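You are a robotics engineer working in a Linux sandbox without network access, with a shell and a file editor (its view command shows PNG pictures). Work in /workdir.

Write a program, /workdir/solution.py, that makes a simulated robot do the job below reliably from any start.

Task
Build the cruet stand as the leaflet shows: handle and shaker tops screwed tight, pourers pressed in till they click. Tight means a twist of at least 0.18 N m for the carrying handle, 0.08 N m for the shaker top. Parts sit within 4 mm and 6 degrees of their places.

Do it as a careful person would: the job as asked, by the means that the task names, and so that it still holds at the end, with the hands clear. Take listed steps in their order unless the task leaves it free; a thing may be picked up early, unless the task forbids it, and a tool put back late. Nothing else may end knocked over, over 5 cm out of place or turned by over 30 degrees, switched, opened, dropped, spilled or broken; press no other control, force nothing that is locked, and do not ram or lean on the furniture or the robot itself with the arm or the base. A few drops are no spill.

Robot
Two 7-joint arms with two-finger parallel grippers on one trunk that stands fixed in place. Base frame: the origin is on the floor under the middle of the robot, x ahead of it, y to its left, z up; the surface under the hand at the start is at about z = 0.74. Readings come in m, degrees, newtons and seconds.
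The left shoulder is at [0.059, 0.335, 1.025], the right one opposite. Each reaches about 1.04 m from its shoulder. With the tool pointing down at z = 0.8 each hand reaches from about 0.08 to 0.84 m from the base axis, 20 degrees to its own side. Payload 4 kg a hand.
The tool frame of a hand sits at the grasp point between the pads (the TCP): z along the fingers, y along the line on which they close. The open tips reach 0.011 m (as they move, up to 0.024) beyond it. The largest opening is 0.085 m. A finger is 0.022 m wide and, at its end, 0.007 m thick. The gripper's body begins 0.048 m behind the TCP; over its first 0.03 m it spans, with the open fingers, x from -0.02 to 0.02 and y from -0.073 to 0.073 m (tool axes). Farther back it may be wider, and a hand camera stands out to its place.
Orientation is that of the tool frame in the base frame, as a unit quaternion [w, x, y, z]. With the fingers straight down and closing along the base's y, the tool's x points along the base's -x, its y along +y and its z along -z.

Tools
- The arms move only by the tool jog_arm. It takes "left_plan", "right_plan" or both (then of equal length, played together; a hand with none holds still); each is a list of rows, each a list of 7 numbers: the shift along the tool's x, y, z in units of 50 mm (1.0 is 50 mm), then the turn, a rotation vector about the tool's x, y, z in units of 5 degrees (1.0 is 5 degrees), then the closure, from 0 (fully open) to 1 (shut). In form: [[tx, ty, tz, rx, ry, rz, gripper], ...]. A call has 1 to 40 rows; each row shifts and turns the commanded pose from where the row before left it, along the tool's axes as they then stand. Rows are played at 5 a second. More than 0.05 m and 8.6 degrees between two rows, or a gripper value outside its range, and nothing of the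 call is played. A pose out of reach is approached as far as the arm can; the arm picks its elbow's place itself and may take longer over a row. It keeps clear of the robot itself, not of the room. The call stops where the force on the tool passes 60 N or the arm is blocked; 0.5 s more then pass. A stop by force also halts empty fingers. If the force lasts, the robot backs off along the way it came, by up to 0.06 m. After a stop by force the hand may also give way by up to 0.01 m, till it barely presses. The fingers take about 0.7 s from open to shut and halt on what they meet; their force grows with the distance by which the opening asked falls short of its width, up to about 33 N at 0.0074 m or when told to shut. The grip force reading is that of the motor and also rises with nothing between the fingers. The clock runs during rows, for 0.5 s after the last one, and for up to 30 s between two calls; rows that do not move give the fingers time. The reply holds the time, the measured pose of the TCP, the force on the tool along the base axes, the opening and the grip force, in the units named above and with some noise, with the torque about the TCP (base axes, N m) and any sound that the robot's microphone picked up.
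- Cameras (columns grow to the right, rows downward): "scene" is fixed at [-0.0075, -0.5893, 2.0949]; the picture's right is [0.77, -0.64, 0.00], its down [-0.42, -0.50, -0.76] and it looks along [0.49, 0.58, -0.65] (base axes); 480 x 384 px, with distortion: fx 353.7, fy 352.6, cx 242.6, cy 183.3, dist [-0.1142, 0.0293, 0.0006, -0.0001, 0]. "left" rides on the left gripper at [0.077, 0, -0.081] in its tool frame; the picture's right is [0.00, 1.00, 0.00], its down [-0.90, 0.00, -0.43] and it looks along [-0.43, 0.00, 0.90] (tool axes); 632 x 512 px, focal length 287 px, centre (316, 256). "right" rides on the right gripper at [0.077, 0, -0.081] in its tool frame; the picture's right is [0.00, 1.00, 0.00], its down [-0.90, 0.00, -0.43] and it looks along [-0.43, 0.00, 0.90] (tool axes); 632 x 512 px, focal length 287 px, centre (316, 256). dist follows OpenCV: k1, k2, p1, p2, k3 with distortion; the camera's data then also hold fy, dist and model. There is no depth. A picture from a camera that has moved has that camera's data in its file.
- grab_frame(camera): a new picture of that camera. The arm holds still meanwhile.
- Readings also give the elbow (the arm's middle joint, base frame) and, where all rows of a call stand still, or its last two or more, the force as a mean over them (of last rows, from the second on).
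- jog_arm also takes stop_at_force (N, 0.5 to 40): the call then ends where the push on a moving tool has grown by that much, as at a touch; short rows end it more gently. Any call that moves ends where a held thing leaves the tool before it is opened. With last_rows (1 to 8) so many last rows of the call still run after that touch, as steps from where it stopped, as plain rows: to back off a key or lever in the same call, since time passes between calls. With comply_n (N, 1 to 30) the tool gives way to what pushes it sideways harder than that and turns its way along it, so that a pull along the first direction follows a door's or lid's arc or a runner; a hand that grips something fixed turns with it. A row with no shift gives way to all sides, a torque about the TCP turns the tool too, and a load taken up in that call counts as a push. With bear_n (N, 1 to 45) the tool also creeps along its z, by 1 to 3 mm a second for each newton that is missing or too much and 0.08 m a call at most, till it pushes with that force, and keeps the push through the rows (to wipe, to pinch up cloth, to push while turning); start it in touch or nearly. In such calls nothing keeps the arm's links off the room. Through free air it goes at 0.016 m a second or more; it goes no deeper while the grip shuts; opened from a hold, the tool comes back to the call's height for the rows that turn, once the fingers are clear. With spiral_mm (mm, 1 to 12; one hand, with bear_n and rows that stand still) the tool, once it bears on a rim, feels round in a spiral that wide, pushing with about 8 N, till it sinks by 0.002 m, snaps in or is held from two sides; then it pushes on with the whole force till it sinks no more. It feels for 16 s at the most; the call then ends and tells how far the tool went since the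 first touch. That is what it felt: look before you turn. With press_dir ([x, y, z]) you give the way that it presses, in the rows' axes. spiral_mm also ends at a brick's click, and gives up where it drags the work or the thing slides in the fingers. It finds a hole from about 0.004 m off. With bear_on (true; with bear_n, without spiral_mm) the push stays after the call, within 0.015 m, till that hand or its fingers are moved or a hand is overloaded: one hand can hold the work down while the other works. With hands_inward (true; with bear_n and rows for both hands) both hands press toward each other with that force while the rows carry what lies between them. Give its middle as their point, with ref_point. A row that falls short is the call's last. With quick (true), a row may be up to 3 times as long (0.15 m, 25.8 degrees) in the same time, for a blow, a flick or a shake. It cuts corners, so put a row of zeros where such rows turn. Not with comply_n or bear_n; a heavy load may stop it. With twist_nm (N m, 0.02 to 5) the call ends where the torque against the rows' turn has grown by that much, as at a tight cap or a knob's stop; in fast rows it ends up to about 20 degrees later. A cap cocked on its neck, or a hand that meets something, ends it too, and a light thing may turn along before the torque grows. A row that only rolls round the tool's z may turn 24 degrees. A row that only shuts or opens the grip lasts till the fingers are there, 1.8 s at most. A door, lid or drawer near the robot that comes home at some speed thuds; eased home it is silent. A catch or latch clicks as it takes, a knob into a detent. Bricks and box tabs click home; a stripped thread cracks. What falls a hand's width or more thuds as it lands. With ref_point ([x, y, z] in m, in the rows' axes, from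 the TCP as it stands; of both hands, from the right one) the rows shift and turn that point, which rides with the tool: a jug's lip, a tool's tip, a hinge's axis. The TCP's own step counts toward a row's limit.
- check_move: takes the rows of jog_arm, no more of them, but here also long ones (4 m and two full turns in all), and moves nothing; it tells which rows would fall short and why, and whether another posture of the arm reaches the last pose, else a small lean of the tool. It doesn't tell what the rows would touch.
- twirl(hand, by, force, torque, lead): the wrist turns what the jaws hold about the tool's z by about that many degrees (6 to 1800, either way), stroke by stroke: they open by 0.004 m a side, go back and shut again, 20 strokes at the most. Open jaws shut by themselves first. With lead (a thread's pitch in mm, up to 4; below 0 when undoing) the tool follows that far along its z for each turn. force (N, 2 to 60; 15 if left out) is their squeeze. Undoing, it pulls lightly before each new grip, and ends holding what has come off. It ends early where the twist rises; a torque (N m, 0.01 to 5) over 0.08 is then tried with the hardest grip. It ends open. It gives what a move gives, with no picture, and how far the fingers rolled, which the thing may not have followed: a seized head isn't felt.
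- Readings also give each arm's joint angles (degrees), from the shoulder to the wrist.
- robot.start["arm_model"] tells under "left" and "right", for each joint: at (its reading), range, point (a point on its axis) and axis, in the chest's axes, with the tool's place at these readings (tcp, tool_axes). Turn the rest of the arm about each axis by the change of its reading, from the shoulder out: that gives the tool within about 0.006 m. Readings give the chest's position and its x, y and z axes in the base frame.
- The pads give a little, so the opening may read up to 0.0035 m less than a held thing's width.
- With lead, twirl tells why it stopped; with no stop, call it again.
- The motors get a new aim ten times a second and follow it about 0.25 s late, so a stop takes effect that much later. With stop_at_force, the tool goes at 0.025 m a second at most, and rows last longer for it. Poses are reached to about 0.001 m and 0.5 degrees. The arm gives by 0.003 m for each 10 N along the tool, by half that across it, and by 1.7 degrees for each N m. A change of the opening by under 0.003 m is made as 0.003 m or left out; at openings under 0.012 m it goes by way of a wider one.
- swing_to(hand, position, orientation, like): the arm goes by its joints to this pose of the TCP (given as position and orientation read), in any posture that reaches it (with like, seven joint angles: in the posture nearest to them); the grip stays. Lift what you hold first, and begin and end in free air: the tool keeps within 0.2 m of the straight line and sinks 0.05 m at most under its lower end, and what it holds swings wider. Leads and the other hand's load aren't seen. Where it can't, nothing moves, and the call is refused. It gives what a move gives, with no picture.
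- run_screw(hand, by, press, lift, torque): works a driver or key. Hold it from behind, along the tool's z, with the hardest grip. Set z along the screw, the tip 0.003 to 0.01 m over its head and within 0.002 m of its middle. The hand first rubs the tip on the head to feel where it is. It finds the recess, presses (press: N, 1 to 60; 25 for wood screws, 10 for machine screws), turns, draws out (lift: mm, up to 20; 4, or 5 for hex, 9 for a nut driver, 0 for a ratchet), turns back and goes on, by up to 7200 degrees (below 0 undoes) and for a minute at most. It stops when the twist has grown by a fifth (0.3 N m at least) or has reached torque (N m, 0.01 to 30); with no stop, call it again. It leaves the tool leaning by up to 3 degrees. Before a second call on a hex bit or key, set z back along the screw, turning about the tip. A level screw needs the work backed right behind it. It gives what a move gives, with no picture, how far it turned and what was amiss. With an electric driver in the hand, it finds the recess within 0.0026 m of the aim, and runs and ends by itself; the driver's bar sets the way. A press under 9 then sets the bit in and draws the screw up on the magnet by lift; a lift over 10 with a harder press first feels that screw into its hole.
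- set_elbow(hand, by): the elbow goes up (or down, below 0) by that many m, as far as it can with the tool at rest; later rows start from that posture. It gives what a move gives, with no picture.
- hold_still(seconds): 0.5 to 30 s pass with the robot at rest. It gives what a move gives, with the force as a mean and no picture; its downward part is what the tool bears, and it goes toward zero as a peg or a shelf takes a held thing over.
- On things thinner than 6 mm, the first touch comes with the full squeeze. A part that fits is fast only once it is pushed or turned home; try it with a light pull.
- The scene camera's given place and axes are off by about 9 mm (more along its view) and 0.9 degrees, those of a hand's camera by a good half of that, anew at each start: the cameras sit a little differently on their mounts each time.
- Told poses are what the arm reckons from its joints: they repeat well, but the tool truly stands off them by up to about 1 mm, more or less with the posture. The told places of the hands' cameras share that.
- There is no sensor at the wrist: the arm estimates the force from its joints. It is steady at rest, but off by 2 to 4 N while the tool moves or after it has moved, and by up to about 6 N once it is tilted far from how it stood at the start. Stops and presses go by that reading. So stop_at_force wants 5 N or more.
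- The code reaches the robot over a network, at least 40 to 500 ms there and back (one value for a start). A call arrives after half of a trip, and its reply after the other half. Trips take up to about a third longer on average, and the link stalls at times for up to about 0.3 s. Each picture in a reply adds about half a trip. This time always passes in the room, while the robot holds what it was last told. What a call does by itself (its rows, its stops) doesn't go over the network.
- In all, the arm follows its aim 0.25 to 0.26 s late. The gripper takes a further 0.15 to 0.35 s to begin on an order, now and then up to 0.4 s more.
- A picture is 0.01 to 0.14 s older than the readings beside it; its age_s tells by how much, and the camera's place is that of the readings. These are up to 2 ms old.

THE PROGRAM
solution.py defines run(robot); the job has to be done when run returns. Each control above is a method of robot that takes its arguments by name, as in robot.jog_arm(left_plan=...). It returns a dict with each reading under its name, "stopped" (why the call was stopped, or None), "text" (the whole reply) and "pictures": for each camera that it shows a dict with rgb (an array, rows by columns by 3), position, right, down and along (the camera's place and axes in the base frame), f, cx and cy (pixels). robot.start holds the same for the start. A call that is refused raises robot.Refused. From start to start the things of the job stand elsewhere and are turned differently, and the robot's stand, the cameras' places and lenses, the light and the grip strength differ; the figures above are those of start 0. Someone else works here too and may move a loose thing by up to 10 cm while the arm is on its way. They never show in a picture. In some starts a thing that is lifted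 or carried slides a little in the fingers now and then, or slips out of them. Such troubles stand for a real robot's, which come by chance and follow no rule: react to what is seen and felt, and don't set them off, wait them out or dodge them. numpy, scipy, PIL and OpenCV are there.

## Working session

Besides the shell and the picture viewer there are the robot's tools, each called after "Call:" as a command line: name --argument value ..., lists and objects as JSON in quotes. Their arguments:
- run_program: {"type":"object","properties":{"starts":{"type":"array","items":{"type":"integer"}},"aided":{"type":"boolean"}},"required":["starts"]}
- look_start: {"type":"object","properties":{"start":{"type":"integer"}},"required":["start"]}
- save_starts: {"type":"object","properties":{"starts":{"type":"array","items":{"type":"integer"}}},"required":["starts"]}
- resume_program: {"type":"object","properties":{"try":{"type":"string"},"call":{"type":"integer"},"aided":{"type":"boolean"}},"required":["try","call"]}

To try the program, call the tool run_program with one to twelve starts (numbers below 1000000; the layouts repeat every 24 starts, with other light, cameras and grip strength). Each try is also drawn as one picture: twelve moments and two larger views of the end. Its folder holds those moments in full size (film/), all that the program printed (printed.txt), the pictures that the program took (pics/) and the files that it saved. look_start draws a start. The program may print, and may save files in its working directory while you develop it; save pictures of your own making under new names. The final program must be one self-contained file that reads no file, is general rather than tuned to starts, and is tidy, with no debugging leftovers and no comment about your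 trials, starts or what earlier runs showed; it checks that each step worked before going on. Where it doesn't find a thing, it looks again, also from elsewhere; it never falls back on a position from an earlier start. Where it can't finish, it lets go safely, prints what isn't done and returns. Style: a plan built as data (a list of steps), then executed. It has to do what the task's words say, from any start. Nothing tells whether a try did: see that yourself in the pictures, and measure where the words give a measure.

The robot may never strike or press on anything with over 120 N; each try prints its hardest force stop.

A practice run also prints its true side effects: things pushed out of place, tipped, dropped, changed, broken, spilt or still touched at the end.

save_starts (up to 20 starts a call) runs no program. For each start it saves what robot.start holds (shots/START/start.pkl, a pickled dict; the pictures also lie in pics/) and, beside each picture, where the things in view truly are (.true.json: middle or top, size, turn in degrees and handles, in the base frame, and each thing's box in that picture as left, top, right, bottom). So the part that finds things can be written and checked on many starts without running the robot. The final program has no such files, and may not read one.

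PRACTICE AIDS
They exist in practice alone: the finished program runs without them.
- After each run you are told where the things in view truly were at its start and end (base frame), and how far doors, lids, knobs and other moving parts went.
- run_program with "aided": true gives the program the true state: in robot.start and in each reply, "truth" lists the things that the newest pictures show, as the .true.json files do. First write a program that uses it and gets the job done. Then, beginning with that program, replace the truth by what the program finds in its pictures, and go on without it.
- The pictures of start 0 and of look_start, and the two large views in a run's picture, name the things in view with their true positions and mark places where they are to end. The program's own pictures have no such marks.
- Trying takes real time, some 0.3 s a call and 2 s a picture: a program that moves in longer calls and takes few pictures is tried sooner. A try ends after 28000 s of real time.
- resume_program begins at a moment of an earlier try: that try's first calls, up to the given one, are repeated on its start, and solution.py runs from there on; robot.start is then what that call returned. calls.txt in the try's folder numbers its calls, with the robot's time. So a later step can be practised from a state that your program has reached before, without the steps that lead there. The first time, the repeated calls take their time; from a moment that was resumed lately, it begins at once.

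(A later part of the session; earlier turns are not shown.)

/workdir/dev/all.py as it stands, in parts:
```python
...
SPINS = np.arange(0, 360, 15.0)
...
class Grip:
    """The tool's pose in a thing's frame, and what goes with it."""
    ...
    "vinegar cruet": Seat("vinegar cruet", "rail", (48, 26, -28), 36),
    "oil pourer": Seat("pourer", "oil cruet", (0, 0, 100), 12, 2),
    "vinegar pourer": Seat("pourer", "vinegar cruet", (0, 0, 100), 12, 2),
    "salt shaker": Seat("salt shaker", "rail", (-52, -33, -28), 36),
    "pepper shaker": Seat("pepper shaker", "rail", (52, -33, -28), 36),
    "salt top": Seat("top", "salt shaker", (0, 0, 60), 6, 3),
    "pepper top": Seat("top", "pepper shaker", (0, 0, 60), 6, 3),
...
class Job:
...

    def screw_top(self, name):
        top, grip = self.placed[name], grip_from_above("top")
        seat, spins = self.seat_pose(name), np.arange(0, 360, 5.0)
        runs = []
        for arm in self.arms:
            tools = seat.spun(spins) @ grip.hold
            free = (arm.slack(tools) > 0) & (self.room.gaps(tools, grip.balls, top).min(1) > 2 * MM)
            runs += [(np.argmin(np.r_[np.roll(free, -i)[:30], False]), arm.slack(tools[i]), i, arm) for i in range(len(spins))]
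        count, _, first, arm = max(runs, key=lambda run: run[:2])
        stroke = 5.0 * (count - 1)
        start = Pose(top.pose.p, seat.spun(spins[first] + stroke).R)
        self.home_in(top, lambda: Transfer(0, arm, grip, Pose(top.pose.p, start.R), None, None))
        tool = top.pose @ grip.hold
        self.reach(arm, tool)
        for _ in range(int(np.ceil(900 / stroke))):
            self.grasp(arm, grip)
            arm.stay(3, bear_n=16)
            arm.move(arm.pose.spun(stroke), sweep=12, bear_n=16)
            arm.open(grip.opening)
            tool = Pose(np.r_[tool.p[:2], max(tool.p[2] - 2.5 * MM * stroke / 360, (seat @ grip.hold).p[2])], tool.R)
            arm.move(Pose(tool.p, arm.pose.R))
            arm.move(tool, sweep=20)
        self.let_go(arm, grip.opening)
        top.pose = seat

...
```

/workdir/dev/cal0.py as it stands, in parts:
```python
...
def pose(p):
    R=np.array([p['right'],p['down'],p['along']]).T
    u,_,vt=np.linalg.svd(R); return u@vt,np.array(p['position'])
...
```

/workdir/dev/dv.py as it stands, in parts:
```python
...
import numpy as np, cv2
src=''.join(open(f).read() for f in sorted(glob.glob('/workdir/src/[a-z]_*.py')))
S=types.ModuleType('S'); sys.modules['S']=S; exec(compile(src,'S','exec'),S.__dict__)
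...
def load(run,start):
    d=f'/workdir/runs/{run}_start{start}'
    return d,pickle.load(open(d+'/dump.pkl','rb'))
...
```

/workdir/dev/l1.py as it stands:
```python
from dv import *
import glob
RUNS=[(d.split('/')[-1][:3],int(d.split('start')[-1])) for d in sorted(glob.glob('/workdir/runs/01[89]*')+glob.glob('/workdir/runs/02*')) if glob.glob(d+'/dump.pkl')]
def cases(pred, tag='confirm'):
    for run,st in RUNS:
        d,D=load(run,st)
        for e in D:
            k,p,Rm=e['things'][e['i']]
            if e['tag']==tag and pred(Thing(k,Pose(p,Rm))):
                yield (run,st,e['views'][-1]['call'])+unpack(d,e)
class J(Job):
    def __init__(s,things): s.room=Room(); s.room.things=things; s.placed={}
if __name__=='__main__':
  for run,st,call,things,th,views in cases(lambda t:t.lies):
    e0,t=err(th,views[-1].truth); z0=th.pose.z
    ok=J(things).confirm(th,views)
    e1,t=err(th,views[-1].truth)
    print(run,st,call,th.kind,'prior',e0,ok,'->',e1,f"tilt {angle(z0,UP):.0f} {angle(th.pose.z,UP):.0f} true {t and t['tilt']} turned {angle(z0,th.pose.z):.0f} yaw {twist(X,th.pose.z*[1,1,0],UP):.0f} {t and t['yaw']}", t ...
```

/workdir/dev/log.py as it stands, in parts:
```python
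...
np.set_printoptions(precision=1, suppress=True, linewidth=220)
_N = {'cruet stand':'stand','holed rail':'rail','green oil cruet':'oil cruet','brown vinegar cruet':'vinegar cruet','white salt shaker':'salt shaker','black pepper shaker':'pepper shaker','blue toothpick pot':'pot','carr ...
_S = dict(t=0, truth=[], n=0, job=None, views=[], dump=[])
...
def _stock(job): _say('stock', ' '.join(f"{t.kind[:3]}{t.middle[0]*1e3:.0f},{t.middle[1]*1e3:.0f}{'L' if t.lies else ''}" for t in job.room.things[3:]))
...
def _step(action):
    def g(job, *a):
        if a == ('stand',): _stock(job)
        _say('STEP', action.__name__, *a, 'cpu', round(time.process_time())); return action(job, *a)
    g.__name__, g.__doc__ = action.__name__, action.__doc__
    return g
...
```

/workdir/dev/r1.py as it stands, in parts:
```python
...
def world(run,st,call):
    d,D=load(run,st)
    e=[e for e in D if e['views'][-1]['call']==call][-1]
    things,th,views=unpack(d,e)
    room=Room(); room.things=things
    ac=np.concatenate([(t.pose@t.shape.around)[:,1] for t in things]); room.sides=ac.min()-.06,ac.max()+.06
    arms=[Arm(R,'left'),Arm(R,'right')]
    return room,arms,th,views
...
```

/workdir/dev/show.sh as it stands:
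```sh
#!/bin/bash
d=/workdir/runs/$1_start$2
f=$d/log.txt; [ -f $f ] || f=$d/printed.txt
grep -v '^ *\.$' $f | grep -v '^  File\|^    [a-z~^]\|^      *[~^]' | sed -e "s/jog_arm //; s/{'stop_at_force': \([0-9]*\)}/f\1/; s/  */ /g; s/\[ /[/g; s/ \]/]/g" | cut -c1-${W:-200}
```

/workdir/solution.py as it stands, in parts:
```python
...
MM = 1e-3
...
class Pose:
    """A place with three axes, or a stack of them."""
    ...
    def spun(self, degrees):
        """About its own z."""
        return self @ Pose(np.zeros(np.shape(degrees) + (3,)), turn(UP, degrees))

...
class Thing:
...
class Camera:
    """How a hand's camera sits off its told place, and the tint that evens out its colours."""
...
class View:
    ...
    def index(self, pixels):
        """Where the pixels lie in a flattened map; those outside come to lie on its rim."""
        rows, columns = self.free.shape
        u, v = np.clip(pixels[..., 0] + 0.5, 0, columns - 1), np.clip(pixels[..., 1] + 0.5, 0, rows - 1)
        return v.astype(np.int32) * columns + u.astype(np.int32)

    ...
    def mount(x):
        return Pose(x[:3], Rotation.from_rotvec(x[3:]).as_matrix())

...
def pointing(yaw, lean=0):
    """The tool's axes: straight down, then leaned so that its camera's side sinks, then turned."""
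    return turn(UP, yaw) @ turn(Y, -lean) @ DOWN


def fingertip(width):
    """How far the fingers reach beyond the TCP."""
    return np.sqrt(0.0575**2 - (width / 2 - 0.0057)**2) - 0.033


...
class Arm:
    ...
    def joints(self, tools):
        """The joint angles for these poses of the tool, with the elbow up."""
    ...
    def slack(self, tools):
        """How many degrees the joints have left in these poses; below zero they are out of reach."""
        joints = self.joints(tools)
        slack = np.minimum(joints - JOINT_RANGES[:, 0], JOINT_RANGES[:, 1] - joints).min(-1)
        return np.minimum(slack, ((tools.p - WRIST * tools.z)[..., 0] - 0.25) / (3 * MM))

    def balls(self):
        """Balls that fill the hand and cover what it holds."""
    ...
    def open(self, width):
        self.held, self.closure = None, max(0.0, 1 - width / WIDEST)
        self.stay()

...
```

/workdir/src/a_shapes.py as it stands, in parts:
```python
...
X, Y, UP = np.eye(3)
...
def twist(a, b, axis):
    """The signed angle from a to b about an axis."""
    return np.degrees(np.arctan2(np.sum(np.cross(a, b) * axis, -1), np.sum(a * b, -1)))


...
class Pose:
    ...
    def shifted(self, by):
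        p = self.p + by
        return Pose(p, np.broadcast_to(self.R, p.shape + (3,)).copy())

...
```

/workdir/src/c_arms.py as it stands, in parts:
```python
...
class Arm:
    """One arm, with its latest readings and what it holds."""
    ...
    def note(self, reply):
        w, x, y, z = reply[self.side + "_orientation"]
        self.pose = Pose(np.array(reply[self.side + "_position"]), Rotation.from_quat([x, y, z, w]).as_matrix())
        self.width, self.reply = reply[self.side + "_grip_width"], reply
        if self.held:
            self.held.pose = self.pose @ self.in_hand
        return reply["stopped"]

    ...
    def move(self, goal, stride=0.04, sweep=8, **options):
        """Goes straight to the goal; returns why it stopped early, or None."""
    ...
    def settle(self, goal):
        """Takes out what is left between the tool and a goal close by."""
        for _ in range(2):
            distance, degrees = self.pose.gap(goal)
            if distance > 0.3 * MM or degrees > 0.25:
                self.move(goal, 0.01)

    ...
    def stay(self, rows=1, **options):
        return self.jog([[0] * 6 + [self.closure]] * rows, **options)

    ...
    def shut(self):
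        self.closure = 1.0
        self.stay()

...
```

```bash
cd /workdir && python3 - <<'EOF'
def sub(f, a, b):
    s=open(f).read(); assert s.count(a)==1,(f,a,s.count(a)); open(f,'w').write(s.replace(a,b))
sub('dev/log.py','''        if a == ('stand',): _stock(job)
''','''        if a == ('stand',): _stock(job)
        _S['dump'].append(dict(tag='step', call=_S['n'], step=(action.__name__, *a), i=0, views=[dict(call=-1)], things=[(t.kind, t.pose.p, t.pose.R) for t in job.room.things], placed={k: job.room.things.index(t) for k, t in job.placed.items()}, sides=job.room.sides, arms=[(b.camera.mount.p, b.camera.mount.R, b.camera.tint, b.closure) for b in job.arms]))
''')
sub('dev/l1.py','''            k,p,Rm=e['things'][e['i']]
''','''            if e['tag']!=tag: continue
            k,p,Rm=e['things'][e['i']]
''')
EOF
cat > dev/resume.py <<'EOF'
"""usage: resume.py run start call [extra file] : builds solution.py that goes on from the step that began at that call"""
import sys, pickle, glob, numpy as np
run, st, call = sys.argv[1], sys.argv[2], int(sys.argv[3])
D = pickle.load(open(f'/workdir/runs/{run}_start{st}/dump.pkl', 'rb'))
E = [e for e in D if e['tag'] == 'step' and e['call'] == call]
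if E: e = E[-1]
else:
    e = dict([e for e in D if e['views'][-1]['call'] == call][-1]); cams = {}
    for d in D:
        for v in d['views']:
            if 'side' in v: cams[v['side']] = (*v['mount'], v['tint'], 0.5)
    e.update(arms=[cams['left'], cams['right']], sides=(-.7, .5), step=('screw_top', 'salt top'))
    near = lambda k, x: min([i for i, t in enumerate(e['things']) if t[0] == k], key=lambda i: np.linalg.norm(e['things'][i][1][:2] - x))
    c = e['things'][near('stand', [0, 0])][1][:2]
    e['placed'] = {k: near(k, c) for k in ('stand', 'rail', 'handle', 'oil cruet', 'vinegar cruet', 'salt shaker', 'pepper shaker')}
    for k, kind, h in (('oil pourer', 'pourer', 'oil cruet'), ('vinegar pourer', 'pourer', 'vinegar cruet'), ('salt top', 'top', 'salt shaker')): e['placed'][k] = near(kind, e['things'][e['placed'][h]][1][:2])
L = lambda a: np.asarray(a).tolist()
code = f'''
_E = {dict(things=[(k, L(p), L(R)) for k, p, R in e['things']], placed=e['placed'], sides=L(e['sides']), arms=[[L(x) for x in a] for a in e['arms']], step=e['step'])!r}
_S['n'] = {call}
_jinit = Job.__init__
def _resumed(job, robot):
    robot.start.update(robot.hold_still(seconds=0.5))
    robot.start['arm_model'] = dict(left=dict(point=[0, [0.0588, 0.3352, 0]]), right=dict(point=[0, [0.0576, -0.3348, 0]]))
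    _jinit(job, robot)
    job.room.things = [Thing(k, Pose(np.array(p), np.array(R))) for k, p, R in _E['things']]; job.room.sides = _E['sides']
    job.placed.update({{k: job.room.things[i] for k, i in _E['placed'].items()}})
    for arm, (p, R, tint, closure) in zip(job.arms, _E['arms']): arm.camera, arm.closure = Camera(Pose(np.array(p), np.array(R)), tint), closure
Job.__init__ = _resumed
PLAN = PLAN[[(s[0].__name__, *s[1:]) for s in PLAN].index(_E['step']):]
'''
src = ''.join(open(f).read() for f in sorted(glob.glob('/workdir/src/[a-z]_*.py')))
open('/workdir/solution.py', 'w').write(src + open('/workdir/dev/log.py').read() + code + (open(sys.argv[4]).read() if len(sys.argv) > 4 else ''))
print('resume at', call, e['step'])
EOF
cat > /tmp/t.py <<'EOF'
import sys; sys.path.insert(0,'/workdir/dev')
from r1 import *
room,arms,top,views=world('019',7,573)
sh=[t for t in room.things if t.kind=='salt shaker'][0]
print(sh.pose.p, top.pose.p)
for lean in (70,75,80,85,90):
  for station in (46,48,49,50):
    for depth in (4,6,8):
        R=pointing(0,-lean)
        best=None
        for sg in (1,-1):
            R=pointing(0,sg*lean)
            hold=Pose(np.array([0,0,station*MM])-R[:,2]*(fingertip(.033)-depth*MM),R)
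            g=Grip(hold,.033,.043,lean,0)
            tools=Pose(sh.pose.p).spun(SPINS)@hold
            gaps=room.gaps(tools,g.balls,sh)
            ok=(arms[0].slack(tools)>0)
            m=np.where(ok,gaps.min(1),-1); i=m.argmax()
            tipz=(tools[i]@g.balls[(g.balls[:,2]>-.015)][:,:3])[:,2].max()
            if m[i]>0: print(lean,sg,station,depth,'gap %.1f'%(m[i]*1e3),tools[i].z,arms[0].joints(tools[i]).round(),'top of fingers %.1f'%(tipz*1e3), (m>.001).sum())
EOF
python3 /tmp/t.py 2>&1 | head -70
```

```text
[ 0.4 -0.   0.8] [ 0.4 -0.   0.8]
70 1 48 4 gap 0.3 [ 0.2 -0.9 -0.3] [  11.   62.    0.  131. -119.   76.   12.] top of fingers 821.4 0
70 -1 48 4 gap 0.3 [ 0.2 -0.9 -0.3] [  11.   62.    0.  131. -119.   76. -168.] top of fingers 821.4 0
70 1 49 4 gap 1.3 [ 0.2 -0.9 -0.3] [  11.   62.    0.  131. -119.   76.   12.] top of fingers 822.4 2
70 -1 49 4 gap 1.3 [ 0.2 -0.9 -0.3] [  11.   62.    0.  131. -119.   76. -168.] top of fingers 822.4 4
70 1 49 6 gap 0.6 [ 0.2 -0.9 -0.3] [  11.   62.    0.  131. -120.   76.   12.] top of fingers 821.8 0
70 -1 49 6 gap 0.6 [ 0.2 -0.9 -0.3] [  11.   62.    0.  131. -120.   76. -168.] top of fingers 821.8 0
70 1 50 4 gap 2.3 [ 0.2 -0.9 -0.3] [  11.   62.    0.  131. -119.   76.   12.] top of fingers 823.4 2
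70 -1 50 4 gap 2.3 [ 0.2 -0.9 -0.3] [  11.   62.    0.  131. -119.   76. -168.] top of fingers 823.4 4
70 1 50 6 gap 1.6 [ 0.2 -0.9 -0.3] [  11.   62.    0.  131. -120.   76.   12.] top of fingers 822.8 2
70 -1 50 6 gap 1.6 [-0.2 -0.9 -0.3] [  7.  62.   0. 102. -77.  73. 164.] top of fingers 822.8 3
70 1 50 8 gap 1.0 [ 0.2 -0.9 -0.3] [  11.   62.    0.  131. -120.   76.   12.] top of fingers 822.1 0
70 -1 50 8 gap 1.0 [-0.2 -0.9 -0.3] [  7.  63.   0. 102. -77.  73. 164.] top of fingers 822.1 0
75 -1 48 4 gap 0.4 [ 0.2 -0.9 -0.3] [   9.   67.    0.  130. -117.   82. -164.] top of fingers 819.0 0
75 -1 49 4 gap 1.4 [ 0.2 -0.9 -0.3] [   9.   67.    0.  130. -117.   82. -165.] top of fingers 820.0 3
75 -1 49 6 gap 0.8 [ 0.2 -0.9 -0.3] [  10.   67.    0.  130. -118.   82. -165.] top of fingers 819.5 0
75 -1 49 8 gap 0.3 [ 0.2 -0.9 -0.3] [  10.   67.    0.  130. -118.   82. -165.] top of fingers 819.0 0
75 -1 50 4 gap 2.4 [ 0.2 -0.9 -0.3] [   9.   67.    0.  130. -117.   82. -165.] top of fingers 821.0 3
75 -1 50 6 gap 1.8 [ 0.2 -0.9 -0.3] [  10.   67.    0.  130. -118.   82. -165.] top of fingers 820.5 3
75 -1 50 8 gap 1.3 [ 0.2 -0.9 -0.3] [  10.   67.    0.  130. -118.   82. -165.] top of fingers 820.0 3
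80 -1 48 4 gap 0.5 [-0.7 -0.7 -0.2] [ 12.  80.   0.  60. -57. 102. 147.] top of fingers 817.6 0
80 -1 48 6 gap 0.2 [-0.7 -0.7 -0.2] [ 12.  80.   0.  61. -58. 102. 147.] top of fingers 817.3 0
80 -1 49 4 gap 1.5 [-0.7 -0.7 -0.2] [ 12.  80.   0.  60. -57. 102. 147.] top of fingers 818.6 1
80 -1 49 6 gap 1.2 [-0.7 -0.7 -0.2] [ 12.  79.   0.  61. -58. 102. 147.] top of fingers 818.3 1
80 -1 49 8 gap 0.8 [-0.7 -0.7 -0.2] [ 12.  79.   0.  61. -58. 102. 147.] top of fingers 817.9 0
80 -1 50 4 gap 2.5 [-0.7 -0.7 -0.2] [ 12.  79.   0.  60. -57. 102. 146.] top of fingers 819.6 1
80 -1 50 6 gap 2.2 [-0.7 -0.7 -0.2] [ 12.  79.   0.  61. -58. 102. 147.] top of fingers 819.3 1
80 -1 50 8 gap 1.8 [-0.7 -0.7 -0.2] [ 12.  79.   0.  61. -58. 102. 147.] top of fingers 818.9 1
```

```bash
cd /workdir && cat > dev/test_top.py <<'EOF'

np.set_printoptions(precision=1, suppress=True, linewidth=220)
def run(robot):
    arm = Arm.__new__(Arm); arm.robot, arm.side, arm.sign, arm.held, arm.closure = robot, 'left', 1, None, 1-40/85
    arm.note(robot.hold_still(seconds=0.5)); F=open('log.txt','w')
    def truth():
        T = {t['name']:t for t in robot.grab_frame(camera='left')['truth'] if t['centre'][0] < .5}
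        return T['shaker top'], T['white salt shaker']
    tool = arm.pose.shifted(0.0015*UP); done = 0; a0,b0 = truth(); rel=0
    plan = [(12,.15),(12,.2)]*4+[(12,None)]*3+[(12,t) for t in (.15,.2,.25,.3)*4]+[(8,None)]*2+[(15,t) for t in (.2,.25,.3,.35)*3]+[(18,None)]*2
    for i,(f,tw) in enumerate(plan):
        if i: tool = Pose(np.r_[np.array(b0['centre'][:2])+off, tool.p[2]], tool.R)
        else: off = tool.p[:2]-b0['centre'][:2]
        arm.settle(tool.shifted(-min(5, 2.5*done/360)*MM*UP))
        arm.shut(); arm.stay(3, bear_n=f); a = arm.pose; t0 = arm.reply['left_wrist_torque'][2]
        st = arm.move(arm.pose.spun(80), bear_n=f, **({'twist_nm':tw} if tw else {}))
        went = twist(a.R[:,0], arm.pose.R[:,0], a.z); a1,b1 = truth()
        da,db = [(u['yaw']-v['yaw']+180)%360-180 for u,v in((a0,a1),(b0,b1))]; a0,b0=a1,b1; rel+=da-db; done=rel
        print(i, f'F{f} tw {tw} went {went:.0f} top {da:.0f} shaker {db:.0f} rel {rel:.0f} z {a.p[2]*1e3:.1f} {(arm.pose.p[2]-a.p[2])*1e3:.1f} dTz {arm.reply["left_wrist_torque"][2]-t0:.2f}', np.array(arm.reply['left_force']), 'STOP' if st else '', a1['foot_top_z'], a1['tilt'], arm.reply.get('heard',''), file=F, flush=True)
        arm.open(0.04)
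        arm.move(tool.shifted(0.002*UP))
EOF
cat src/a_shapes.py src/b_vision.py src/c_arms.py dev/test_top.py > solution.py
```

```text
(no output)
```

Call:
resume_program --try "019_start7" --call 587 --aided true

```text
start 7: the program crashed; ended at 1408 s after 304 calls; force stops 0; side effects: cruet top0 is still touched; picture: runs/022_start7/film.png
truly, at the start (base frame, m): cruet stand middle [0.592, -0.093, 0.774], turned -142.0 degrees; holed rail middle [0.545, 0.13, 0.774], turned -90.0 degrees; green oil cruet middle [0.711, -0.41, 0.806], turned 128.0 degrees; brown vinegar cruet middle [0.689, -0.525, 0.763], turned 179.0 degrees; white salt shaker middle [0.694, -0.201, 0.756], turned 176.0 degrees; black pepper shaker middle [0.6, -0.285, 0.783], turned -90.0 degrees; blue toothpick pot middle [0.636, -0.373, 0.783], turned -42.0 degrees; carrying handle middle [0.655, 0.07, 0.821], turned -90.0 degrees; pourer middle [0.655, 0.19, 0.772], turned -90.0 degrees; pourer middle [0.655, 0.13, 0.772], turned -90.0 degrees; shaker top middle [0.537, -0.279, 0.758], turned -180.0 degrees; shaker top middle [0.566, -0.357, 0.758], turned 117.0 degrees; white cruet board middle [0.6, -0.35, 0.745], turned -90.0 degrees; red drying board middle [0.6, 0.13, 0.756], turned -90.0 degrees; blue saucer middle [0.52, -0.7, 0.758], turned -90.0 degrees
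truly, at the end (base frame, m): cruet stand middle [0.382, -0.051, 0.774], turned 179.0 degrees; holed rail middle [0.382, -0.051, 0.788], turned 178.0 degrees; green oil cruet middle [0.43, -0.077, 0.812], turned 68.0 degrees; black pepper shaker middle [0.33, -0.016, 0.789], turned -76.0 degrees; blue toothpick pot middle [0.636, -0.373, 0.783], turned -42.0 degrees; carrying handle middle [0.382, -0.077, 0.855], turned -95.0 degrees; pourer middle [0.43, -0.077, 0.882], turned -120.0 degrees; shaker top middle [0.437, -0.018, 0.823], turned 177.0 degrees; shaker top middle [0.566, -0.357, 0.758], turned 117.0 degrees; red drying board middle [0.6, 0.13, 0.756], turned -90.0 degrees; white cruet board middle [0.6, -0.35, 0.745], turned -90.0 degrees; blue saucer middle [0.52, -0.7, 0.758], turned -90.0 degrees; cruet stand leaflet middle [0.873, -0.033, 0.873], turned -91.0 degrees
Traceback (most recent call last):
  File "solution.py", line 942, in run
    went = twist(a.R[:,0], arm.pose.R[:,0], a.z); a1,b1 = truth()
                                                          ~~~~~^^
  File "solution.py", line 933, in truth
    return T['shaker top'], T['white salt shaker']
                            ~^^^^^^^^^^^^^^^^^^^^^
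KeyError: 'white salt shaker'
```

```bash
cd /workdir && cat runs/022_start7/log.txt
```

```text
0 F12 tw 0.15 went 5 top 4 shaker -5 rel 9 z 847.6 0.0 dTz -0.02 [-0.9  1.1  1.4] STOP [0.819, 0.837] 1 
1 F12 tw 0.2 went 20 top 21 shaker -3 rel 33 z 846.8 -0.3 dTz 0.04 [-0.4  1.   0.5] STOP [0.819, 0.836] 0 
2 F12 tw 0.15 went 5 top 5 shaker -3 rel 41 z 846.6 0.0 dTz 0.08 [0.4 1.2 1.4] STOP [0.819, 0.836] 1 
3 F12 tw 0.2 went 45 top 45 shaker 1 rel 85 z 845.6 0.1 dTz 0.03 [-0.7  0.4  1.3] STOP [0.819, 0.836] 1 
4 F12 tw 0.15 went 20 top 21 shaker -1 rel 107 z 847.4 0.0 dTz -0.15 [0.3 1.5 0.6] STOP [0.818, 0.836] 1 
5 F12 tw 0.2 went 80 top 81 shaker 3 rel 185 z 845.9 -0.8 dTz -0.11 [-1.2  2.7 13.6]  [0.818, 0.835] 1 
6 F12 tw 0.15 went 18 top 18 shaker 0 rel 203 z 845.7 0.1 dTz 0.14 [-0.9 -0.8  1.2] STOP [0.818, 0.835] 1 
7 F12 tw 0.2 went 80 top 78 shaker 1 rel 280 z 845.6 -1.0 dTz -0.25 [-2.2  2.5 11.2]  [0.817, 0.834] 1 
8 F12 tw None went 80 top 82 shaker 2 rel 360 z 845.1 -0.8 dTz -0.03 [-4.6  2.8 12.2]  [0.816, 0.834] 1 
9 F12 tw None went 80 top 80 shaker 1 rel 439 z 843.7 -0.9 dTz -0.17 [-4.8  2.  12. ]  [0.816, 0.833] 1 
10 F12 tw None went 80 top 79 shaker -1 rel 519 z 843.7 -0.7 dTz -0.24 [-4.   4.6 13.3]  [0.815, 0.833] 1 
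11 F12 tw 0.15 went 3 top 3 shaker -4 rel 526 z 843.2 -0.1 dTz 0.11 [0.4 1.9 1.2] STOP [0.815, 0.833] 1 
12 F12 tw 0.2 went 80 top 81 shaker 3 rel 604 z 843.1 -0.7 dTz -0.09 [-3.7  1.1 10.6]  [0.815, 0.832] 1 
13 F12 tw 0.25 went 80 top 80 shaker 1 rel 683 z 842.7 -0.4 dTz 0.14 [-5.4  2.7 11.7]  [0.814, 0.832] 1 
14 F12 tw 0.3 went 80 top 71 shaker 34 rel 720 z 842.0 -1.7 dTz 0.11 [-4.2  4.6 12.7]  [0.814, 0.831] 1 
15 F12 tw 0.15 went 7 top 7 shaker 7 rel 720 z 841.5 0.1 dTz 0.04 [0.8 1.  0.7] STOP [0.814, 0.831] 0 
16 F12 tw 0.2 went 11 top 11 shaker 12 rel 719 z 842.3 0.0 dTz 0.01 [ 0.2 -0.3  0.3] STOP [0.814, 0.831] 0 
17 F12 tw 0.25 went 80 top 72 shaker 71 rel 720 z 842.8 -1.8 dTz -0.13 [-5.5  0.9 10.9]  [0.814, 0.831] 0 
18 F12 tw 0.3 went 79 top 78 shaker 78 rel 720 z 842.8 -0.7 dTz 0.19 [-5.1  3.4 12.9]  [0.814, 0.831] 1 
19 F12 tw 0.15 went 3 top -2 shaker -1 rel 719 z 841.9 -0.8 dTz 0.00 [0.6 1.7 0. ] STOP [0.814, 0.831] 0 
20 F12 tw 0.2 went 20 top 16 shaker 15 rel 720 z 842.3 -0.5 dTz -0.01 [1.4 0.3 0.8] STOP [0.814, 0.831] 0 
21 F12 tw 0.25 went 80 top 80 shaker 80 rel 720 z 841.6 -0.6 dTz -0.08 [-3.9  2.3 10.5]  [0.814, 0.831] 0 
22 F12 tw 0.3 went 80 top 69 shaker 69 rel 720 z 842.7 -1.9 dTz 0.15 [-3.9  2.5 12. ]  [0.814, 0.831] 1 
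23 F12 tw 0.15 went 3 top 3 shaker 3 rel 720 z 842.8 0.1 dTz 0.30 [0.4 0.2 0.2] STOP [0.814, 0.831] 0 
24 F12 tw 0.2 went 18 top 18 shaker 18 rel 720 z 841.9 0.0 dTz -0.14 [-0.6  2.1  0.2] STOP [0.814, 0.831] 0 
25 F12 tw 0.25 went 80 top 69 shaker 69 rel 720 z 841.8 -1.5 dTz 0.07 [-4.2  2.6 11.1]  [0.814, 0.831] 1 
26 F12 tw 0.3 went 80 top 80 shaker 80 rel 720 z 841.2 -0.2 dTz 0.16 [-3.8  1.3 10.8]  [0.814, 0.831] 0 
27 F8 tw None went 80 top 79 shaker 79 rel 720 z 842.7 -0.4 dTz 0.00 [-4.3  1.1  7.5]  [0.814, 0.832] 1 
28 F8 tw None went 80 top 80 shaker 80 rel 720 z 842.2 -0.1 dTz -0.17 [-1.   0.2  7.4]  [0.814, 0.831] 0 
29 F15 tw 0.2 went 4 top 4 shaker 4 rel 720 z 842.0 -0.4 dTz 0.11 [-0.1  0.7  0.2] STOP [0.814, 0.832] 1 
30 F15 tw 0.25 went 80 top 76 shaker 76 rel 720 z 842.4 -2.1 dTz -0.05 [-0.7 -0.5  0.8] STOP [0.814, 0.831] 0 
31 F15 tw 0.3 went 79 top 69 shaker 69 rel 720 z 842.3 -2.8 dTz 0.19 [-4.7  2.4 13.3]  [0.814, 0.831] 0 
32 F15 tw 0.35 went 80 top 77 shaker 77 rel 720 z 842.6 -1.4 dTz 0.12 [-4.6  4.5 15.3]  [0.814, 0.831] 0 
33 F15 tw 0.2 went 7 top 3 shaker 3 rel 720 z 841.4 -1.1 dTz 0.15 [-0.7  1.6  1.2] STOP [0.814, 0.831] 0 
34 F15 tw 0.25 went 80 top 72 shaker 72 rel 720 z 842.5 -2.0 dTz 0.03 [-3.1  4.1 15.6]  [0.814, 0.831] 0 
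35 F15 tw 0.3 went 12 top 10 shaker 10 rel 720 z 841.5 -0.8 dTz -0.12 [-0.7  1.6 -0.1] STOP [0.814, 0.831] 0 
36 F15 tw 0.35 went 79 top 79 shaker 79 rel 720 z 842.0 -0.7 dTz 0.21 [-3.2  2.9 14.8]  [0.814, 0.831] 0 
```

```bash
cd /workdir && for s in 7 22 23 1; do echo == $s; W=230 dev/show.sh 019 $s 2>/dev/null | grep -v "ELBOW\|   ->\| -> \[" | awk '/ way .*-> (rail|handle|oil|vin|salt|pep)/{f=1} /STEP|sits/{if(f)print; f=0} f' | cut -d' ' -f3- | cut -c1-175 | head -48; done
```

```text
== 7
#86 way rail left w48/68 a0 lean 0 cost 1.3 -> rail [380.7 -50.4 783.9]
#99 in hand rail 99 [1.44, 1.44] was err [0.5 -0.1 -0.7] tilt 0/0 dyaw -0.4 now err [0.3 -0. -0.8] tilt 0/0 dyaw -0.2
#99 confirm stand [97, 99] True [1.08, 1.03] moved [-1.6 0.4 -0.] err [-1.9 1. -0.1] tilt 0/0 dyaw 0.1
#99 aim [379.2 -76. 807.1]
#103 l f6 [379.2 -75.8 830.6] F [0.1 1.6 1.3] Tz -0.18 w 46.8 TOUCH 
#104 l f6 [379.2 -75.8 830.6] F [0.1 1.7 1.7] Tz -0.12 w 46.8 TOUCH 
#105 l {'bear_n': 10, 'spiral_mm': 4} [380.7 -76.2 806.4] F [0.2 1.8 5.3] Tz -0.28 w 46.8 stopped in row 2 (left hand): it sank and bears again, or is held from two sides; the
#110 sits rail [108, 110] True [1.71, 1.71] err [-1.9 -0. -0.1] tilt 0/0 dyaw 0.1
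#116 way handle left w30/40 a0 lean 0 cost 0.8 -> handle [379.1 -76. 796.9]
#130 in hand handle 130 [0.96, 1.12] was err [-0.6 -1.3 0.2] tilt 0/1 now err [-0.6 -1.2 0.2] tilt 0/1
#130 confirm rail [128, 130] True [1.63, 1.63] moved [1.2 -1.1 -0.1] err [-0.7 -1.1 -0.2] tilt 0/0 dyaw -0.4
#130 aim [380.1 -77.1 923.5]
#134 l f6 [381.2 -76.7 923.6] F [0. 0.6 0.5] Tz -0.16 w 30.1 TOUCH 
#135 l f6 [381.2 -76.6 923.5] F [0.3 1.2 0.1] Tz -0.26 w 30.1 TOUCH 
#140 sits handle [138, 140] True [1.18, 1.23] err [-0.9 -1.1 0.3] tilt 0/0
#163 way oil cruet right w21/31 a0 lean 0 cost 0.9 -> oil cruet [428.1 -77.4 755.8]
#177 in hand oil cruet 177 [1.36, 1.39] was err [-1.2 0.2 -0.5] tilt 0/0 now err [-1. 0.2 -0.6] tilt 0/0
#177 confirm rail [175, 177] True [1.38, 1.38] moved [1.3 0.5 -0.1] err [0.6 -0.6 -0.3] tilt 0/0 dyaw -0.2
#177 aim [428.8 -77.7 872.1]
#181 r f6 [428.7 -77.1 871.8] F [-1.5 -1.3 2.] Tz 0.14 w 21.6 TOUCH 
#182 r f6 [428.8 -76.8 871.8] F [-1.6 -1.8 1.5] Tz 0.11 w 21.6 TOUCH 
#187 sits oil cruet [185, 187] True [1.45, 1.45] err [-1. -0.6 -0.3] tilt 0/0
#244 way vinegar cruet left w21/31 a0 lean 0 cost 0.7 -> vinegar cruet [333.1 -75.6 755.7]
#257 in hand vinegar cruet 257 [1.36, 1.44] was err [-1.5 -0.1 1.4] tilt 0/0 now err [-1.3 -0.2 1.5] tilt 0/0
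#257 confirm rail [255, 257] True [0.97, 0.97] moved [-0.8 -0.2 -0.1] err [-0.2 -0.9 -0.4] tilt 0/0 dyaw 0.0
#257 aim [332.1 -76. 871.8]
#261 l f6 [332.4 -75.8 874.1] F [0.3 -1.2 1.] Tz -0.26 w 22.0 TOUCH 
#262 l f6 [332.3 -75.8 874.1] F [0.5 -1.2 1.1] Tz -0.25 w 22.0 TOUCH 
#267 sits vinegar cruet [265, 267] True [1.53, 1.53] err [-0.7 -0. -0.4] tilt 0/0
#273 way pourer left w21/31 a0 lean 0 cost 1.7 -> oil pourer [428.3 -77.7 857.6]
#286 in hand pourer 286 [0.95, 0.97] was err [-1.7 -0.6 0.1] tilt 0/0 now err [-1.7 -0.7 0.1] tilt 0/0
#286 confirm oil cruet [284, 286] True [1.61, 1.61] moved [1. 0.5 -0.] err [-0.7 -0.2 -0.4] tilt 0/0
#286 aim [429.3 -77.1 895.9]
#290 l f6 [429.1 -77. 895.4] F [0.3 -0.6 0.7] Tz -0.25 w 20.9 TOUCH 
#291 l f6 [429.5 -77.2 895.4] F [0.3 -0.6 0.7] Tz -0.2 w 20.9 TOUCH 
#296 sits pourer [294, 296] True [1.46, 1.46] err [-0.7 -1.2 0.6] tilt 0/0
#319 way pourer left w21/31 a0 lean 0 cost 1.8 -> vinegar pourer [332.3 -76. 857.6]
#333 in hand pourer 333 [0.69, 0.86] was err [0.1 -0.1 -0.4] tilt 0/0 now err [-0.2 -0.3 -0.1] tilt 0/0
#333 confirm vinegar cruet [331, 333] True [1.48, 1.48] moved [-0. -0. -0.] err [-0.7 -0.1 -0.4] tilt 0/0
#333 aim [332.6 -75.9 895.7]
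#337 l f6 [333.1 -75.7 895.4] F [-0.7 0.5 0.3] Tz -0.26 w 20.9 TOUCH 
#338 l f6 [332.9 -75.9 895.4] F [-0.7 0.3 0.8] Tz -0.33 w 20.9 TOUCH 
#343 sits pourer [341, 343] True [1.22, 1.22] err [-0.7 -0.1 0.6] tilt 0/0
#487 way salt shaker left w33/43 a10 lean 10 cost 1.4 -> salt shaker [433.4 -18.8 755.6]
#500 in hand salt shaker 500 [1.16, 1.32] was err [-0.2 -0.1 0.2] tilt 0/1 now err [-0.4 -0.1 0.] tilt 0/1
#500 confirm rail [498, 500] True [1.01, 1.0] moved [0. -0.3 -0.] err [-0.2 -1.2 -0.4] tilt 0/0 dyaw -0.1
#500 aim [435.6 -17.2 819.9]
#504 l f6 [435. -17.6 821.3] F [-0.1 1.4 1.4] Tz -0.14 w 32.4 TOUCH 
== 22
#86 way rail left w48/68 a0 lean 0 cost 1.3 -> rail [423.2 -0.7 783.9]
#99 in hand rail 99 [1.15, 1.28] was err [0.6 0.8 -0.7] tilt 0/0 dyaw -0.2 now err [0.6 1.2 -0.2] tilt 0/0 dyaw 0.1
#99 confirm stand [97, 99] True [1.15, 1.15] moved [-1. 0.5 0.] err [-0.8 -0.2 -0.1] tilt 0/0 dyaw 0.1
#99 aim [422.1 -26.7 806.4]
#103 l f6 [422.5 -26.6 805.9] F [-1. 0.3 2.2] Tz 0.19 w 46.8 TOUCH 
#104 l f6 [422.5 -26.6 805.9] F [-1.2 0. 2.5] Tz 0.17 w 46.8 TOUCH 
#109 sits rail [107, 109] True [1.65, 1.65] err [0.2 0.8 -0.1] tilt 0/0 dyaw 0.1
#224 way handle left w30/40 a0 lean 0 cost 0.5 -> handle [422.3 -26.2 796.9]
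#238 in hand handle 238 [1.16, 1.19] was err [-0. -0. 2.1] tilt 0/0 now err [0.1 -0.1 2.] tilt 0/0
#238 confirm rail [236, 238] True [1.54, 1.54] moved [0.7 -1.4 -0.1] err [0.9 -0.6 -0.2] tilt 0/0 dyaw 0.1
#238 aim [422.9 -27.5 923.6]
#242 l f6 [423.3 -26.6 925.9] F [-1.4 2.2 2.1] Tz -0.12 w 30.0 TOUCH 
#243 l f6 [423.3 -26.7 925.9] F [-1.2 2.9 2.8] Tz -0.12 w 30.0 TOUCH 
#248 sits handle [246, 248] True [1.12, 1.12] err [-0.1 -1.6 0.3] tilt 0/0
#325 way oil cruet left w21/31 a0 lean 0 cost 0.5 -> oil cruet [470.9 -27.6 755.8]
#339 in hand oil cruet 339 [1.13, 1.4] was err [1.2 -1. 2.8] tilt 0/1 now err [0.2 -1.2 0.1] tilt 0/1
#339 confirm rail [337, 339] True [1.36, 1.37] moved [-0.2 0.4 -0.1] err [0.7 -1.2 -0.3] tilt 0/0 dyaw 0.2
#339 aim [470.9 -28.4 874.7]
#343 l f6 [471.5 -29.2 874.7] F [-1.2 -0.8 1.7] Tz 0.01 w 21.6 TOUCH 
#344 l f6 [470.8 -28.8 874.6] F [-1. -0.6 1.2] Tz 0.0 w 21.6 TOUCH 
#349 sits oil cruet [347, 349] True [1.45, 1.45] err [-0.1 -0.7 -0.3] tilt 0/0
#411 way vinegar cruet left w21/31 a0 lean 0 cost 0.6 -> vinegar cruet [373.9 -25.6 755.7]
#425 in hand vinegar cruet 425 [1.08, 1.14] was err [0.9 -0.5 2.5] tilt 0/1 now err [0.7 -0.6 2.5] tilt 0/1
#425 confirm rail [423, 425] True [1.37, 1.37] moved [-0.3 -0. -0.1] err [0.4 -1.2 -0.4] tilt 0/0 dyaw 0.3
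#425 aim [373.7 -25.7 871.9]
#429 l f6 [374.4 -26.7 874.7] F [-1.5 0. 2.6] Tz 0.13 w 21.6 TOUCH 
#430 l f6 [374. -26.1 874.8] F [-1.4 -0.4 2.7] Tz 0.09 w 21.6 TOUCH 
#435 sits vinegar cruet [433, 435] True [1.39, 1.39] err [0.6 0.3 -0.4] tilt 0/0
#441 way pourer left w21/31 a0 lean 0 cost 2.1 -> oil pourer [469.6 -28.6 857.6]
#455 in hand pourer 455 [1.03, 1.1] was err [-0. 0. 0.8] tilt 0/1 now err [-0.1 0.1 0.8] tilt 0/1
#455 confirm oil cruet [453, 455] True [1.32, 1.32] moved [0.3 -0.1 0.] err [-0.1 -0.7 -0.4] tilt 0/0
#455 aim [469.9 -28.8 895.9]
#459 l f6 [470.5 -29.5 896.] F [-0.1 0.1 1.9] Tz -0.17 w 20.7 TOUCH 
#460 l f6 [469.8 -28.7 895.9] F [-0.8 0.3 2.7] Tz -0.18 w 20.7 TOUCH 
#465 sits pourer [463, 465] True [1.29, 1.29] err [-0.1 -0.7 0.6] tilt 0/0
#486 way pourer left w21/31 a0 lean 0 cost 2.0 -> vinegar pourer [373.6 -25.7 857.6]
#500 in hand pourer 500 [0.67, 0.91] was err [1. -0.5 -0.5] tilt 0/0 now err [1. -0.5 1.5] tilt 6/0
#500 confirm vinegar cruet [498, 500] True [1.22, 1.22] moved [0.4 -1.1 0.] err [1. -0.8 -0.4] tilt 0/0
#500 aim [372.9 -26.8 893.9]
#504 l f6 [372.8 -27.5 905.3] F [-1.4 -0.9 2.4] Tz -0.13 w 20.7 TOUCH 
#505 l f6 [372.7 -27.1 905.3] F [-1.7 -0.9 2.4] Tz -0.07 w 20.7 TOUCH 
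#506 l {'bear_n': 10, 'spiral_mm': 4} [374.2 -28.9 905.6] F [-0.8 0.2 9.6] Tz 0.04 w 20.7 {'the left tool went since the first touch': [0.0009, -0.0008, 0.0001]}
#512 in hand pourer 512 [0.93, 1.1] was err [1.2 -0.6 1.3] tilt 0/6 now err [1.4 -0.6 1.5] tilt 0/6
#512 confirm vinegar cruet [510, 512] True [1.18, 1.18] moved [0.7 0.6 -0.] err [1.7 -0.2 -0.4] tilt 0/0
#512 aim [373.5 -26.2 893.8]
#516 l f6 [373.8 -27.4 905.4] F [-0.3 0.3 2.4] Tz 0.07 w 20.7 TOUCH 
#517 l f6 [373.9 -27.3 905.5] F [0.1 1. 2.1] Tz 0.11 w 20.7 TOUCH 
#518 l {'bear_n': 10, 'spiral_mm': 4} [374.7 -27.8 905.5] F [-0.5 -0.1 9.3] Tz -0.1 w 20.7 {'the left tool went since the first touch': [0.0005, -0.0001, 0.0001]}
== 23
#85 way rail left w48/68 a0 lean 0 cost 1.3 -> rail [420.9 -0.6 784.]
#98 in hand rail 98 [1.45, 1.43] was err [1.3 -0.5 -0.8] tilt 0/0 dyaw -0.4 now err [1.6 -0.2 -0.8] tilt 0/0 dyaw -0.2
#98 confirm stand [96, 98] True [1.08, 1.09] moved [-0.8 1.5 0.] err [0. 0.9 -0.] tilt 0/0 dyaw 0.4
#98 aim [419.9 -25.4 806.9]
#102 l f6 [420.6 -25.6 806.6] F [0.5 -0.3 -1.9] Tz -0.03 w 46.7 TOUCH 
#103 l f6 [420.6 -25.6 806.6] F [0.2 -0.3 -1.7] Tz -0.01 w 46.7 TOUCH 
#108 sits rail [106, 108] True [1.67, 1.67] err [0. 0.9 -0.] tilt 0/0 dyaw 0.4
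#115 way handle left w30/40 a0 lean 0 cost 0.8 -> handle [420.2 -25.1 797.]
#128 in hand handle 128 [1.17, 1.25] was err [1.6 0.2 0.3] tilt 0/1 now err [1.5 0.2 0.2] tilt 0/1
#128 confirm rail [126, 128] True [1.58, 1.58] moved [1. -1.1 -0.] err [1. -0.1 -0.1] tilt 0/0 dyaw 0.2
#128 aim [421.2 -26. 923.7]
#132 l f6 [421.9 -25.3 923.7] F [1.7 -1.2 0.] Tz 0.01 w 30.1 TOUCH 
#133 l f6 [421.9 -25.7 923.7] F [0.4 -0.7 0.4] Tz 0.03 w 30.1 TOUCH 
#138 sits handle [136, 138] True [1.33, 1.33] err [1.1 -0.1 0.4] tilt 0/0
#221 way oil cruet left w21/31 a0 lean 0 cost 0.6 -> oil cruet [469.1 -25.9 755.9]
#234 in hand oil cruet 234 [1.39, 1.54] was err [1.4 -0.5 3.7] tilt 0/0 now err [1.8 -0.7 3.6] tilt 0/0
#234 confirm rail [232, 234] True [0.34, 1.03] moved [3.8 -0.2 0.] err [1.8 -0.4 -0.] tilt 0/0 dyaw -0.2
#234 aim [468.9 -32.1 872.4]
#238 l f6 [468.9 -32.1 875.1] F [-0.9 0.6 0.1] Tz -0.13 w 21.6 TOUCH 
#239 l f6 [468.7 -31.7 875.1] F [-0.8 0.3 -0.3] Tz -0.14 w 21.6 TOUCH 
#244 sits oil cruet [242, 244] True [1.41, 1.42] err [3.2 -1.2 0.] tilt 0/0
#252 way vinegar cruet right w21/31 a10 lean 10 cost 1.3 -> vinegar cruet [373.9 -20.2 756.]
#266 in hand vinegar cruet 266 [1.27, 1.25] was err [-0. -0.6 -0.6] tilt 0/1 now err [0. -0.6 -0.6] tilt 0/1
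#266 confirm rail [264, 266] True [1.42, 1.43] moved [-1.1 -0.6 -0.1] err [0.7 -0.9 -0.2] tilt 0/0 dyaw -0.3
#266 aim [370.2 -21.2 871.9]
#270 r f6 [371.2 -20.8 871.5] F [-1.3 0.1 -1.1] Tz 0.14 w 21.6 TOUCH 
#271 r f6 [370.7 -21. 871.5] F [-0.4 0.1 -0.7] Tz 0.1 w 21.6 TOUCH 
#276 sits vinegar cruet [274, 276] True [1.5, 1.5] err [-0.2 -0.6 -0.1] tilt 0/0
#284 way pourer left w21/31 a0 lean 0 cost 1.8 -> oil pourer [468. -32.8 857.9]
#298 in hand pourer 298 [1.01, 1.04] was err [1.1 0.5 0.8] tilt 0/0 now err [1. 0.4 0.9] tilt 0/0
#298 confirm oil cruet [296, 298] True [1.39, 1.39] moved [-0.5 1.6 -0.] err [1.6 -0.3 -0.1] tilt 0/0
#298 aim [467.7 -31.3 896.1]
#302 l f6 [468.2 -31.8 895.8] F [-1.2 -0.5 -0.6] Tz -0.11 w 20.8 TOUCH 
#303 l f6 [467.8 -31. 895.5] F [-1. -0.7 -0.9] Tz -0.11 w 20.8 TOUCH 
#308 sits pourer [306, 308] True [1.21, 1.21] err [0.6 -0.3 0.9] tilt 0/0
#412 way pourer left w21/31 a0 lean 0 cost 1.2 -> vinegar pourer [372.8 -20.6 857.9]
#426 in hand pourer 426 [0.5, 0.85] was err [0.9 0.9 -2.] tilt 0/1 now err [4.2 1.7 -4.6] tilt 5/1
#426 confirm vinegar cruet [424, 426] True [1.41, 1.41] moved [1.4 0.3 0.] err [1.2 -0.3 -0.1] tilt 0/0
#426 aim [369.9 -21.4 898.4]
#430 l f6 [369.7 -22.3 904.] F [-0.4 -1.1 0.4] Tz -0.06 w 20.8 TOUCH 
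#431 l f6 [369.6 -22.4 904.] F [-1. -0.9 0.1] Tz 0.0 w 20.8 TOUCH 
#432 l {'bear_n': 10, 'spiral_mm': 4} [369.5 -21.8 904.] F [-1.4 -1.2 7.2] Tz -0.2 w 20.8 {'the left tool went since the first touch': [0.0, 0.0006, 0.0]}
#438 in hand pourer 438 [1.18, 1.27] was err [4.7 0.6 -4.5] tilt 0/4 now err [4.7 0.6 -4.5] tilt 0/4
#438 confirm vinegar cruet [436, 438] True [1.46, 1.47] moved [-0.5 -0.3 0.] err [0.6 -0.6 -0.1] tilt 0/0
#438 aim [369.3 -21.7 898.4]
#442 l f6 [368.9 -22.3 904.] F [-1. -0.7 0.9] Tz -0.07 w 20.8 TOUCH 
#443 l f6 [369.3 -22.8 904.] F [-0.7 0.4 -0.6] Tz -0.04 w 20.8 TOUCH 
#444 l {'bear_n': 10, 'spiral_mm': 4} [369.7 -22.3 904.] F [-1. -0.8 6.8] Tz -0.05 w 20.8 {'the left tool went since the first touch': [0.0001, 0.0003, 0.0]}
== 1
#86 way rail left w48/68 a0 lean 0 cost 1.3 -> rail [377.7 -50.5 783.9]
#98 in hand rail 98 [1.35, 1.47] was err [0.1 -1.1 -1.6] tilt 0/0 dyaw -0.0 now err [0.1 0.3 -0.9] tilt 0/0 dyaw 0.4
#98 confirm stand [96, 98] True [1.07, 1.07] moved [-0.5 0.5 -0.] err [-0.9 0. -0.1] tilt 0/0 dyaw 0.1
#98 aim [377.4 -77.3 806.3]
#102 l f6 [378.3 -76.7 809.2] F [3.2 1.4 0.9] Tz -0.12 w 47.1 TOUCH 
#103 l f6 [378.4 -77.5 806.] F [4.3 1.2 0.8] Tz -0.06 w 46.7 TOUCH 
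#104 l f6 [378.3 -77.4 806.] F [4.5 1. 1.2] Tz -0.03 w 46.7 TOUCH 
#109 sits rail [107, 109] True [1.72, 1.72] err [0.1 0. -0.1] tilt 0/0 dyaw 0.1
#188 way handle left w30/40 a0 lean 0 cost 0.5 -> handle [377.6 -76. 796.9]
#199 in hand handle 199 [0.91, 1.0] was err [0.5 1. 0.2] tilt 0/0 now err [0.6 1. 0.] tilt 0/0
#199 confirm rail [197, 199] True [1.62, 1.62] moved [1.4 -0. -0.2] err [1.5 0. -0.3] tilt 0/0 dyaw -0.4
#199 aim [378.5 -75.7 923.6]
#203 l f6 [377.7 -76.2 934.8] F [-0.1 1.9 0.9] Tz 0.01 w 29.6 TOUCH 
#204 l f6 [377.9 -76.1 934.3] F [0.3 2.3 0.3] Tz -0.15 w 29.6 TOUCH 
#205 l {'bear_n': 10, 'spiral_mm': 4} [383.2 -86.9 923.8] F [-0.9 0. 7.4] Tz -0.22 w 29.6 {'the left tool went since the first touch': [0.0054, -0.0111, 0.0002]}
#212 sits handle [210, 212] False [0.2, 0.92] err [-3.2 13. 0.2] tilt 0/0
#326 way handle right w30/40 a0 lean 0 cost 0.5 -> handle [378.8 -76. 796.7]
#338 in hand handle 338 [1.17, 1.29] was err [-3.2 1.5 -5.4] tilt 0/1 now err [-3.2 1.4 -5.4] tilt 0/1
#338 confirm rail [336, 338] False [0.31, 0.46] moved [0. 0. 0.] err [0.5 2. -51.3] tilt 0/1 dyaw -9.4
#338 TROUBLE the stand is not where it was
stand is not where it was
#344 in hand handle 344 [0.82, 1.23] was err [-3.9 1.1 -16.8] tilt 1/0 now err [-4.8 1.1 -6.4] tilt 1/0
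#344 aim [350.8 -240.1 856.3]
#345 r {} [351.2 -240.9 881.2] F [-0.8 0.6 -8.4] Tz 0.09 w 33.1 the force on the tool passed its limit at 74 N (the readings are from after the stop); the commanded pose is no
#345 TROUBLE the right arm was stopped: stopped in row 4 (right hand): the force on the tool passed its limit at 74 N (the readings are from after the stop); the commanded pos
#346 r f6 [350.7 -241.2 881.2] F [-0.3 0.6 -5.8] Tz -0.01 w 33.1 TOUCH {'stops so far': '1, the hardest at 74 N'}
#347 r {} [351.3 -240.3 881.3] F [-0.3 0.7 0.1] Tz -0.03 w 43.7 {'stops so far': '1, the hardest at 74 N'}
#348 r {} [350.9 -240. 939.8] F [-1.6 0.4 0.9] Tz -0.04 w 43.7 {'stops so far': '1, the hardest at 74 N'}
#348 STEP set_in handle cpu 59
#416 way handle right w30/40 a0 lean 0 cost 0.6 -> handle [358. -236.7 796.5]
#417 r {} [357.7 -238.2 977.9] F [-0.2 1.2 1.1] Tz -0.06 w 39.5 {'stops so far': '1, the hardest at 74 N'}
#418 r {} [357.8 -238.2 979.] F [0.4 2.1 1.7] Tz -0.03 w 39.5 {'stops so far': '1, the hardest at 74 N'}
#419 r {} [357.1 -239.1 977.7] F [0.2 1.4 1.2] Tz 0.03 w 39.5 {'stops so far': '1, the hardest at 74 N'}
#420 r f8 [357.6 -238.8 917.7] F [-0.4 1.1 0.9] Tz 0.12 w 39.5 {'stops so far': '1, the hardest at 74 N'}
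#421 r {} [358.3 -237.6 917.6] F [-1.5 -0.5 1.7] Tz 0.11 w 39.5 {'stops so far': '1, the hardest at 74 N'}
#422 r {} [357.1 -238.7 918.9] F [-0.8 0.9 1.3] Tz 0.09 w 39.5 {'stops so far': '1, the hardest at 74 N'}
#423 r {} [357.2 -239.1 919.] F [-0.4 0.6 1.3] Tz 0.1 w 29.6 {'stops so far': '1, the hardest at 74 N'}
#424 r {} [356.6 -238.8 943.2] F [-0.8 1.1 -9.7] Tz -0.04 w 29.6 {'stops so far': '1, the hardest at 74 N'}
#425 r {} [357.8 -238.5 1008.2] F [-1. 1.4 -8.8] Tz -0.09 w 29.6 {'stops so far': '1, the hardest at 74 N'}
#426 r {} [392.2 -272.3 1010.2] F [-0.9 0.6 -8.5] Tz 0.08 w 29.6 {'stops so far': '1, the hardest at 74 N'}
#428 r {} [358.7 -235.9 968.2] F [-0.6 0.6 -7.] Tz -0.02 w 29.6 {'stops so far': '1, the hardest at 74 N'}
#429 in hand handle 429 [0.95, 1.16] was err [-1.3 -0.8 -5.] tilt 0/1 now err [-2.4 -1.6 -5.] tilt 1/1
#429 confirm rail [427, 429] False [0.42, 0.49] moved [0. 0. 0.] err [-0.4 -1.8 -49.5] tilt 0/1 dyaw 1.3
#429 TROUBLE the stand is not where it was
stand is not where it was
#430 r {} [358.5 -235.9 968.5] F [-1.1 0.5 -7.2] Tz -0.01 w 29.6 {'stops so far': '1, the hardest at 74 N'}
#431 r {} [350.3 -320.5 968.9] F [-1. 1. -7.8] Tz 0.03 w 29.6 {'stops so far': '1, the hardest at 74 N'}
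#432 r {} [353.3 -316.4 913.8] F [1.3 1.9 20.7] Tz 0.18 w 28.9 {'stops so far': '1, the hardest at 74 N'}
```

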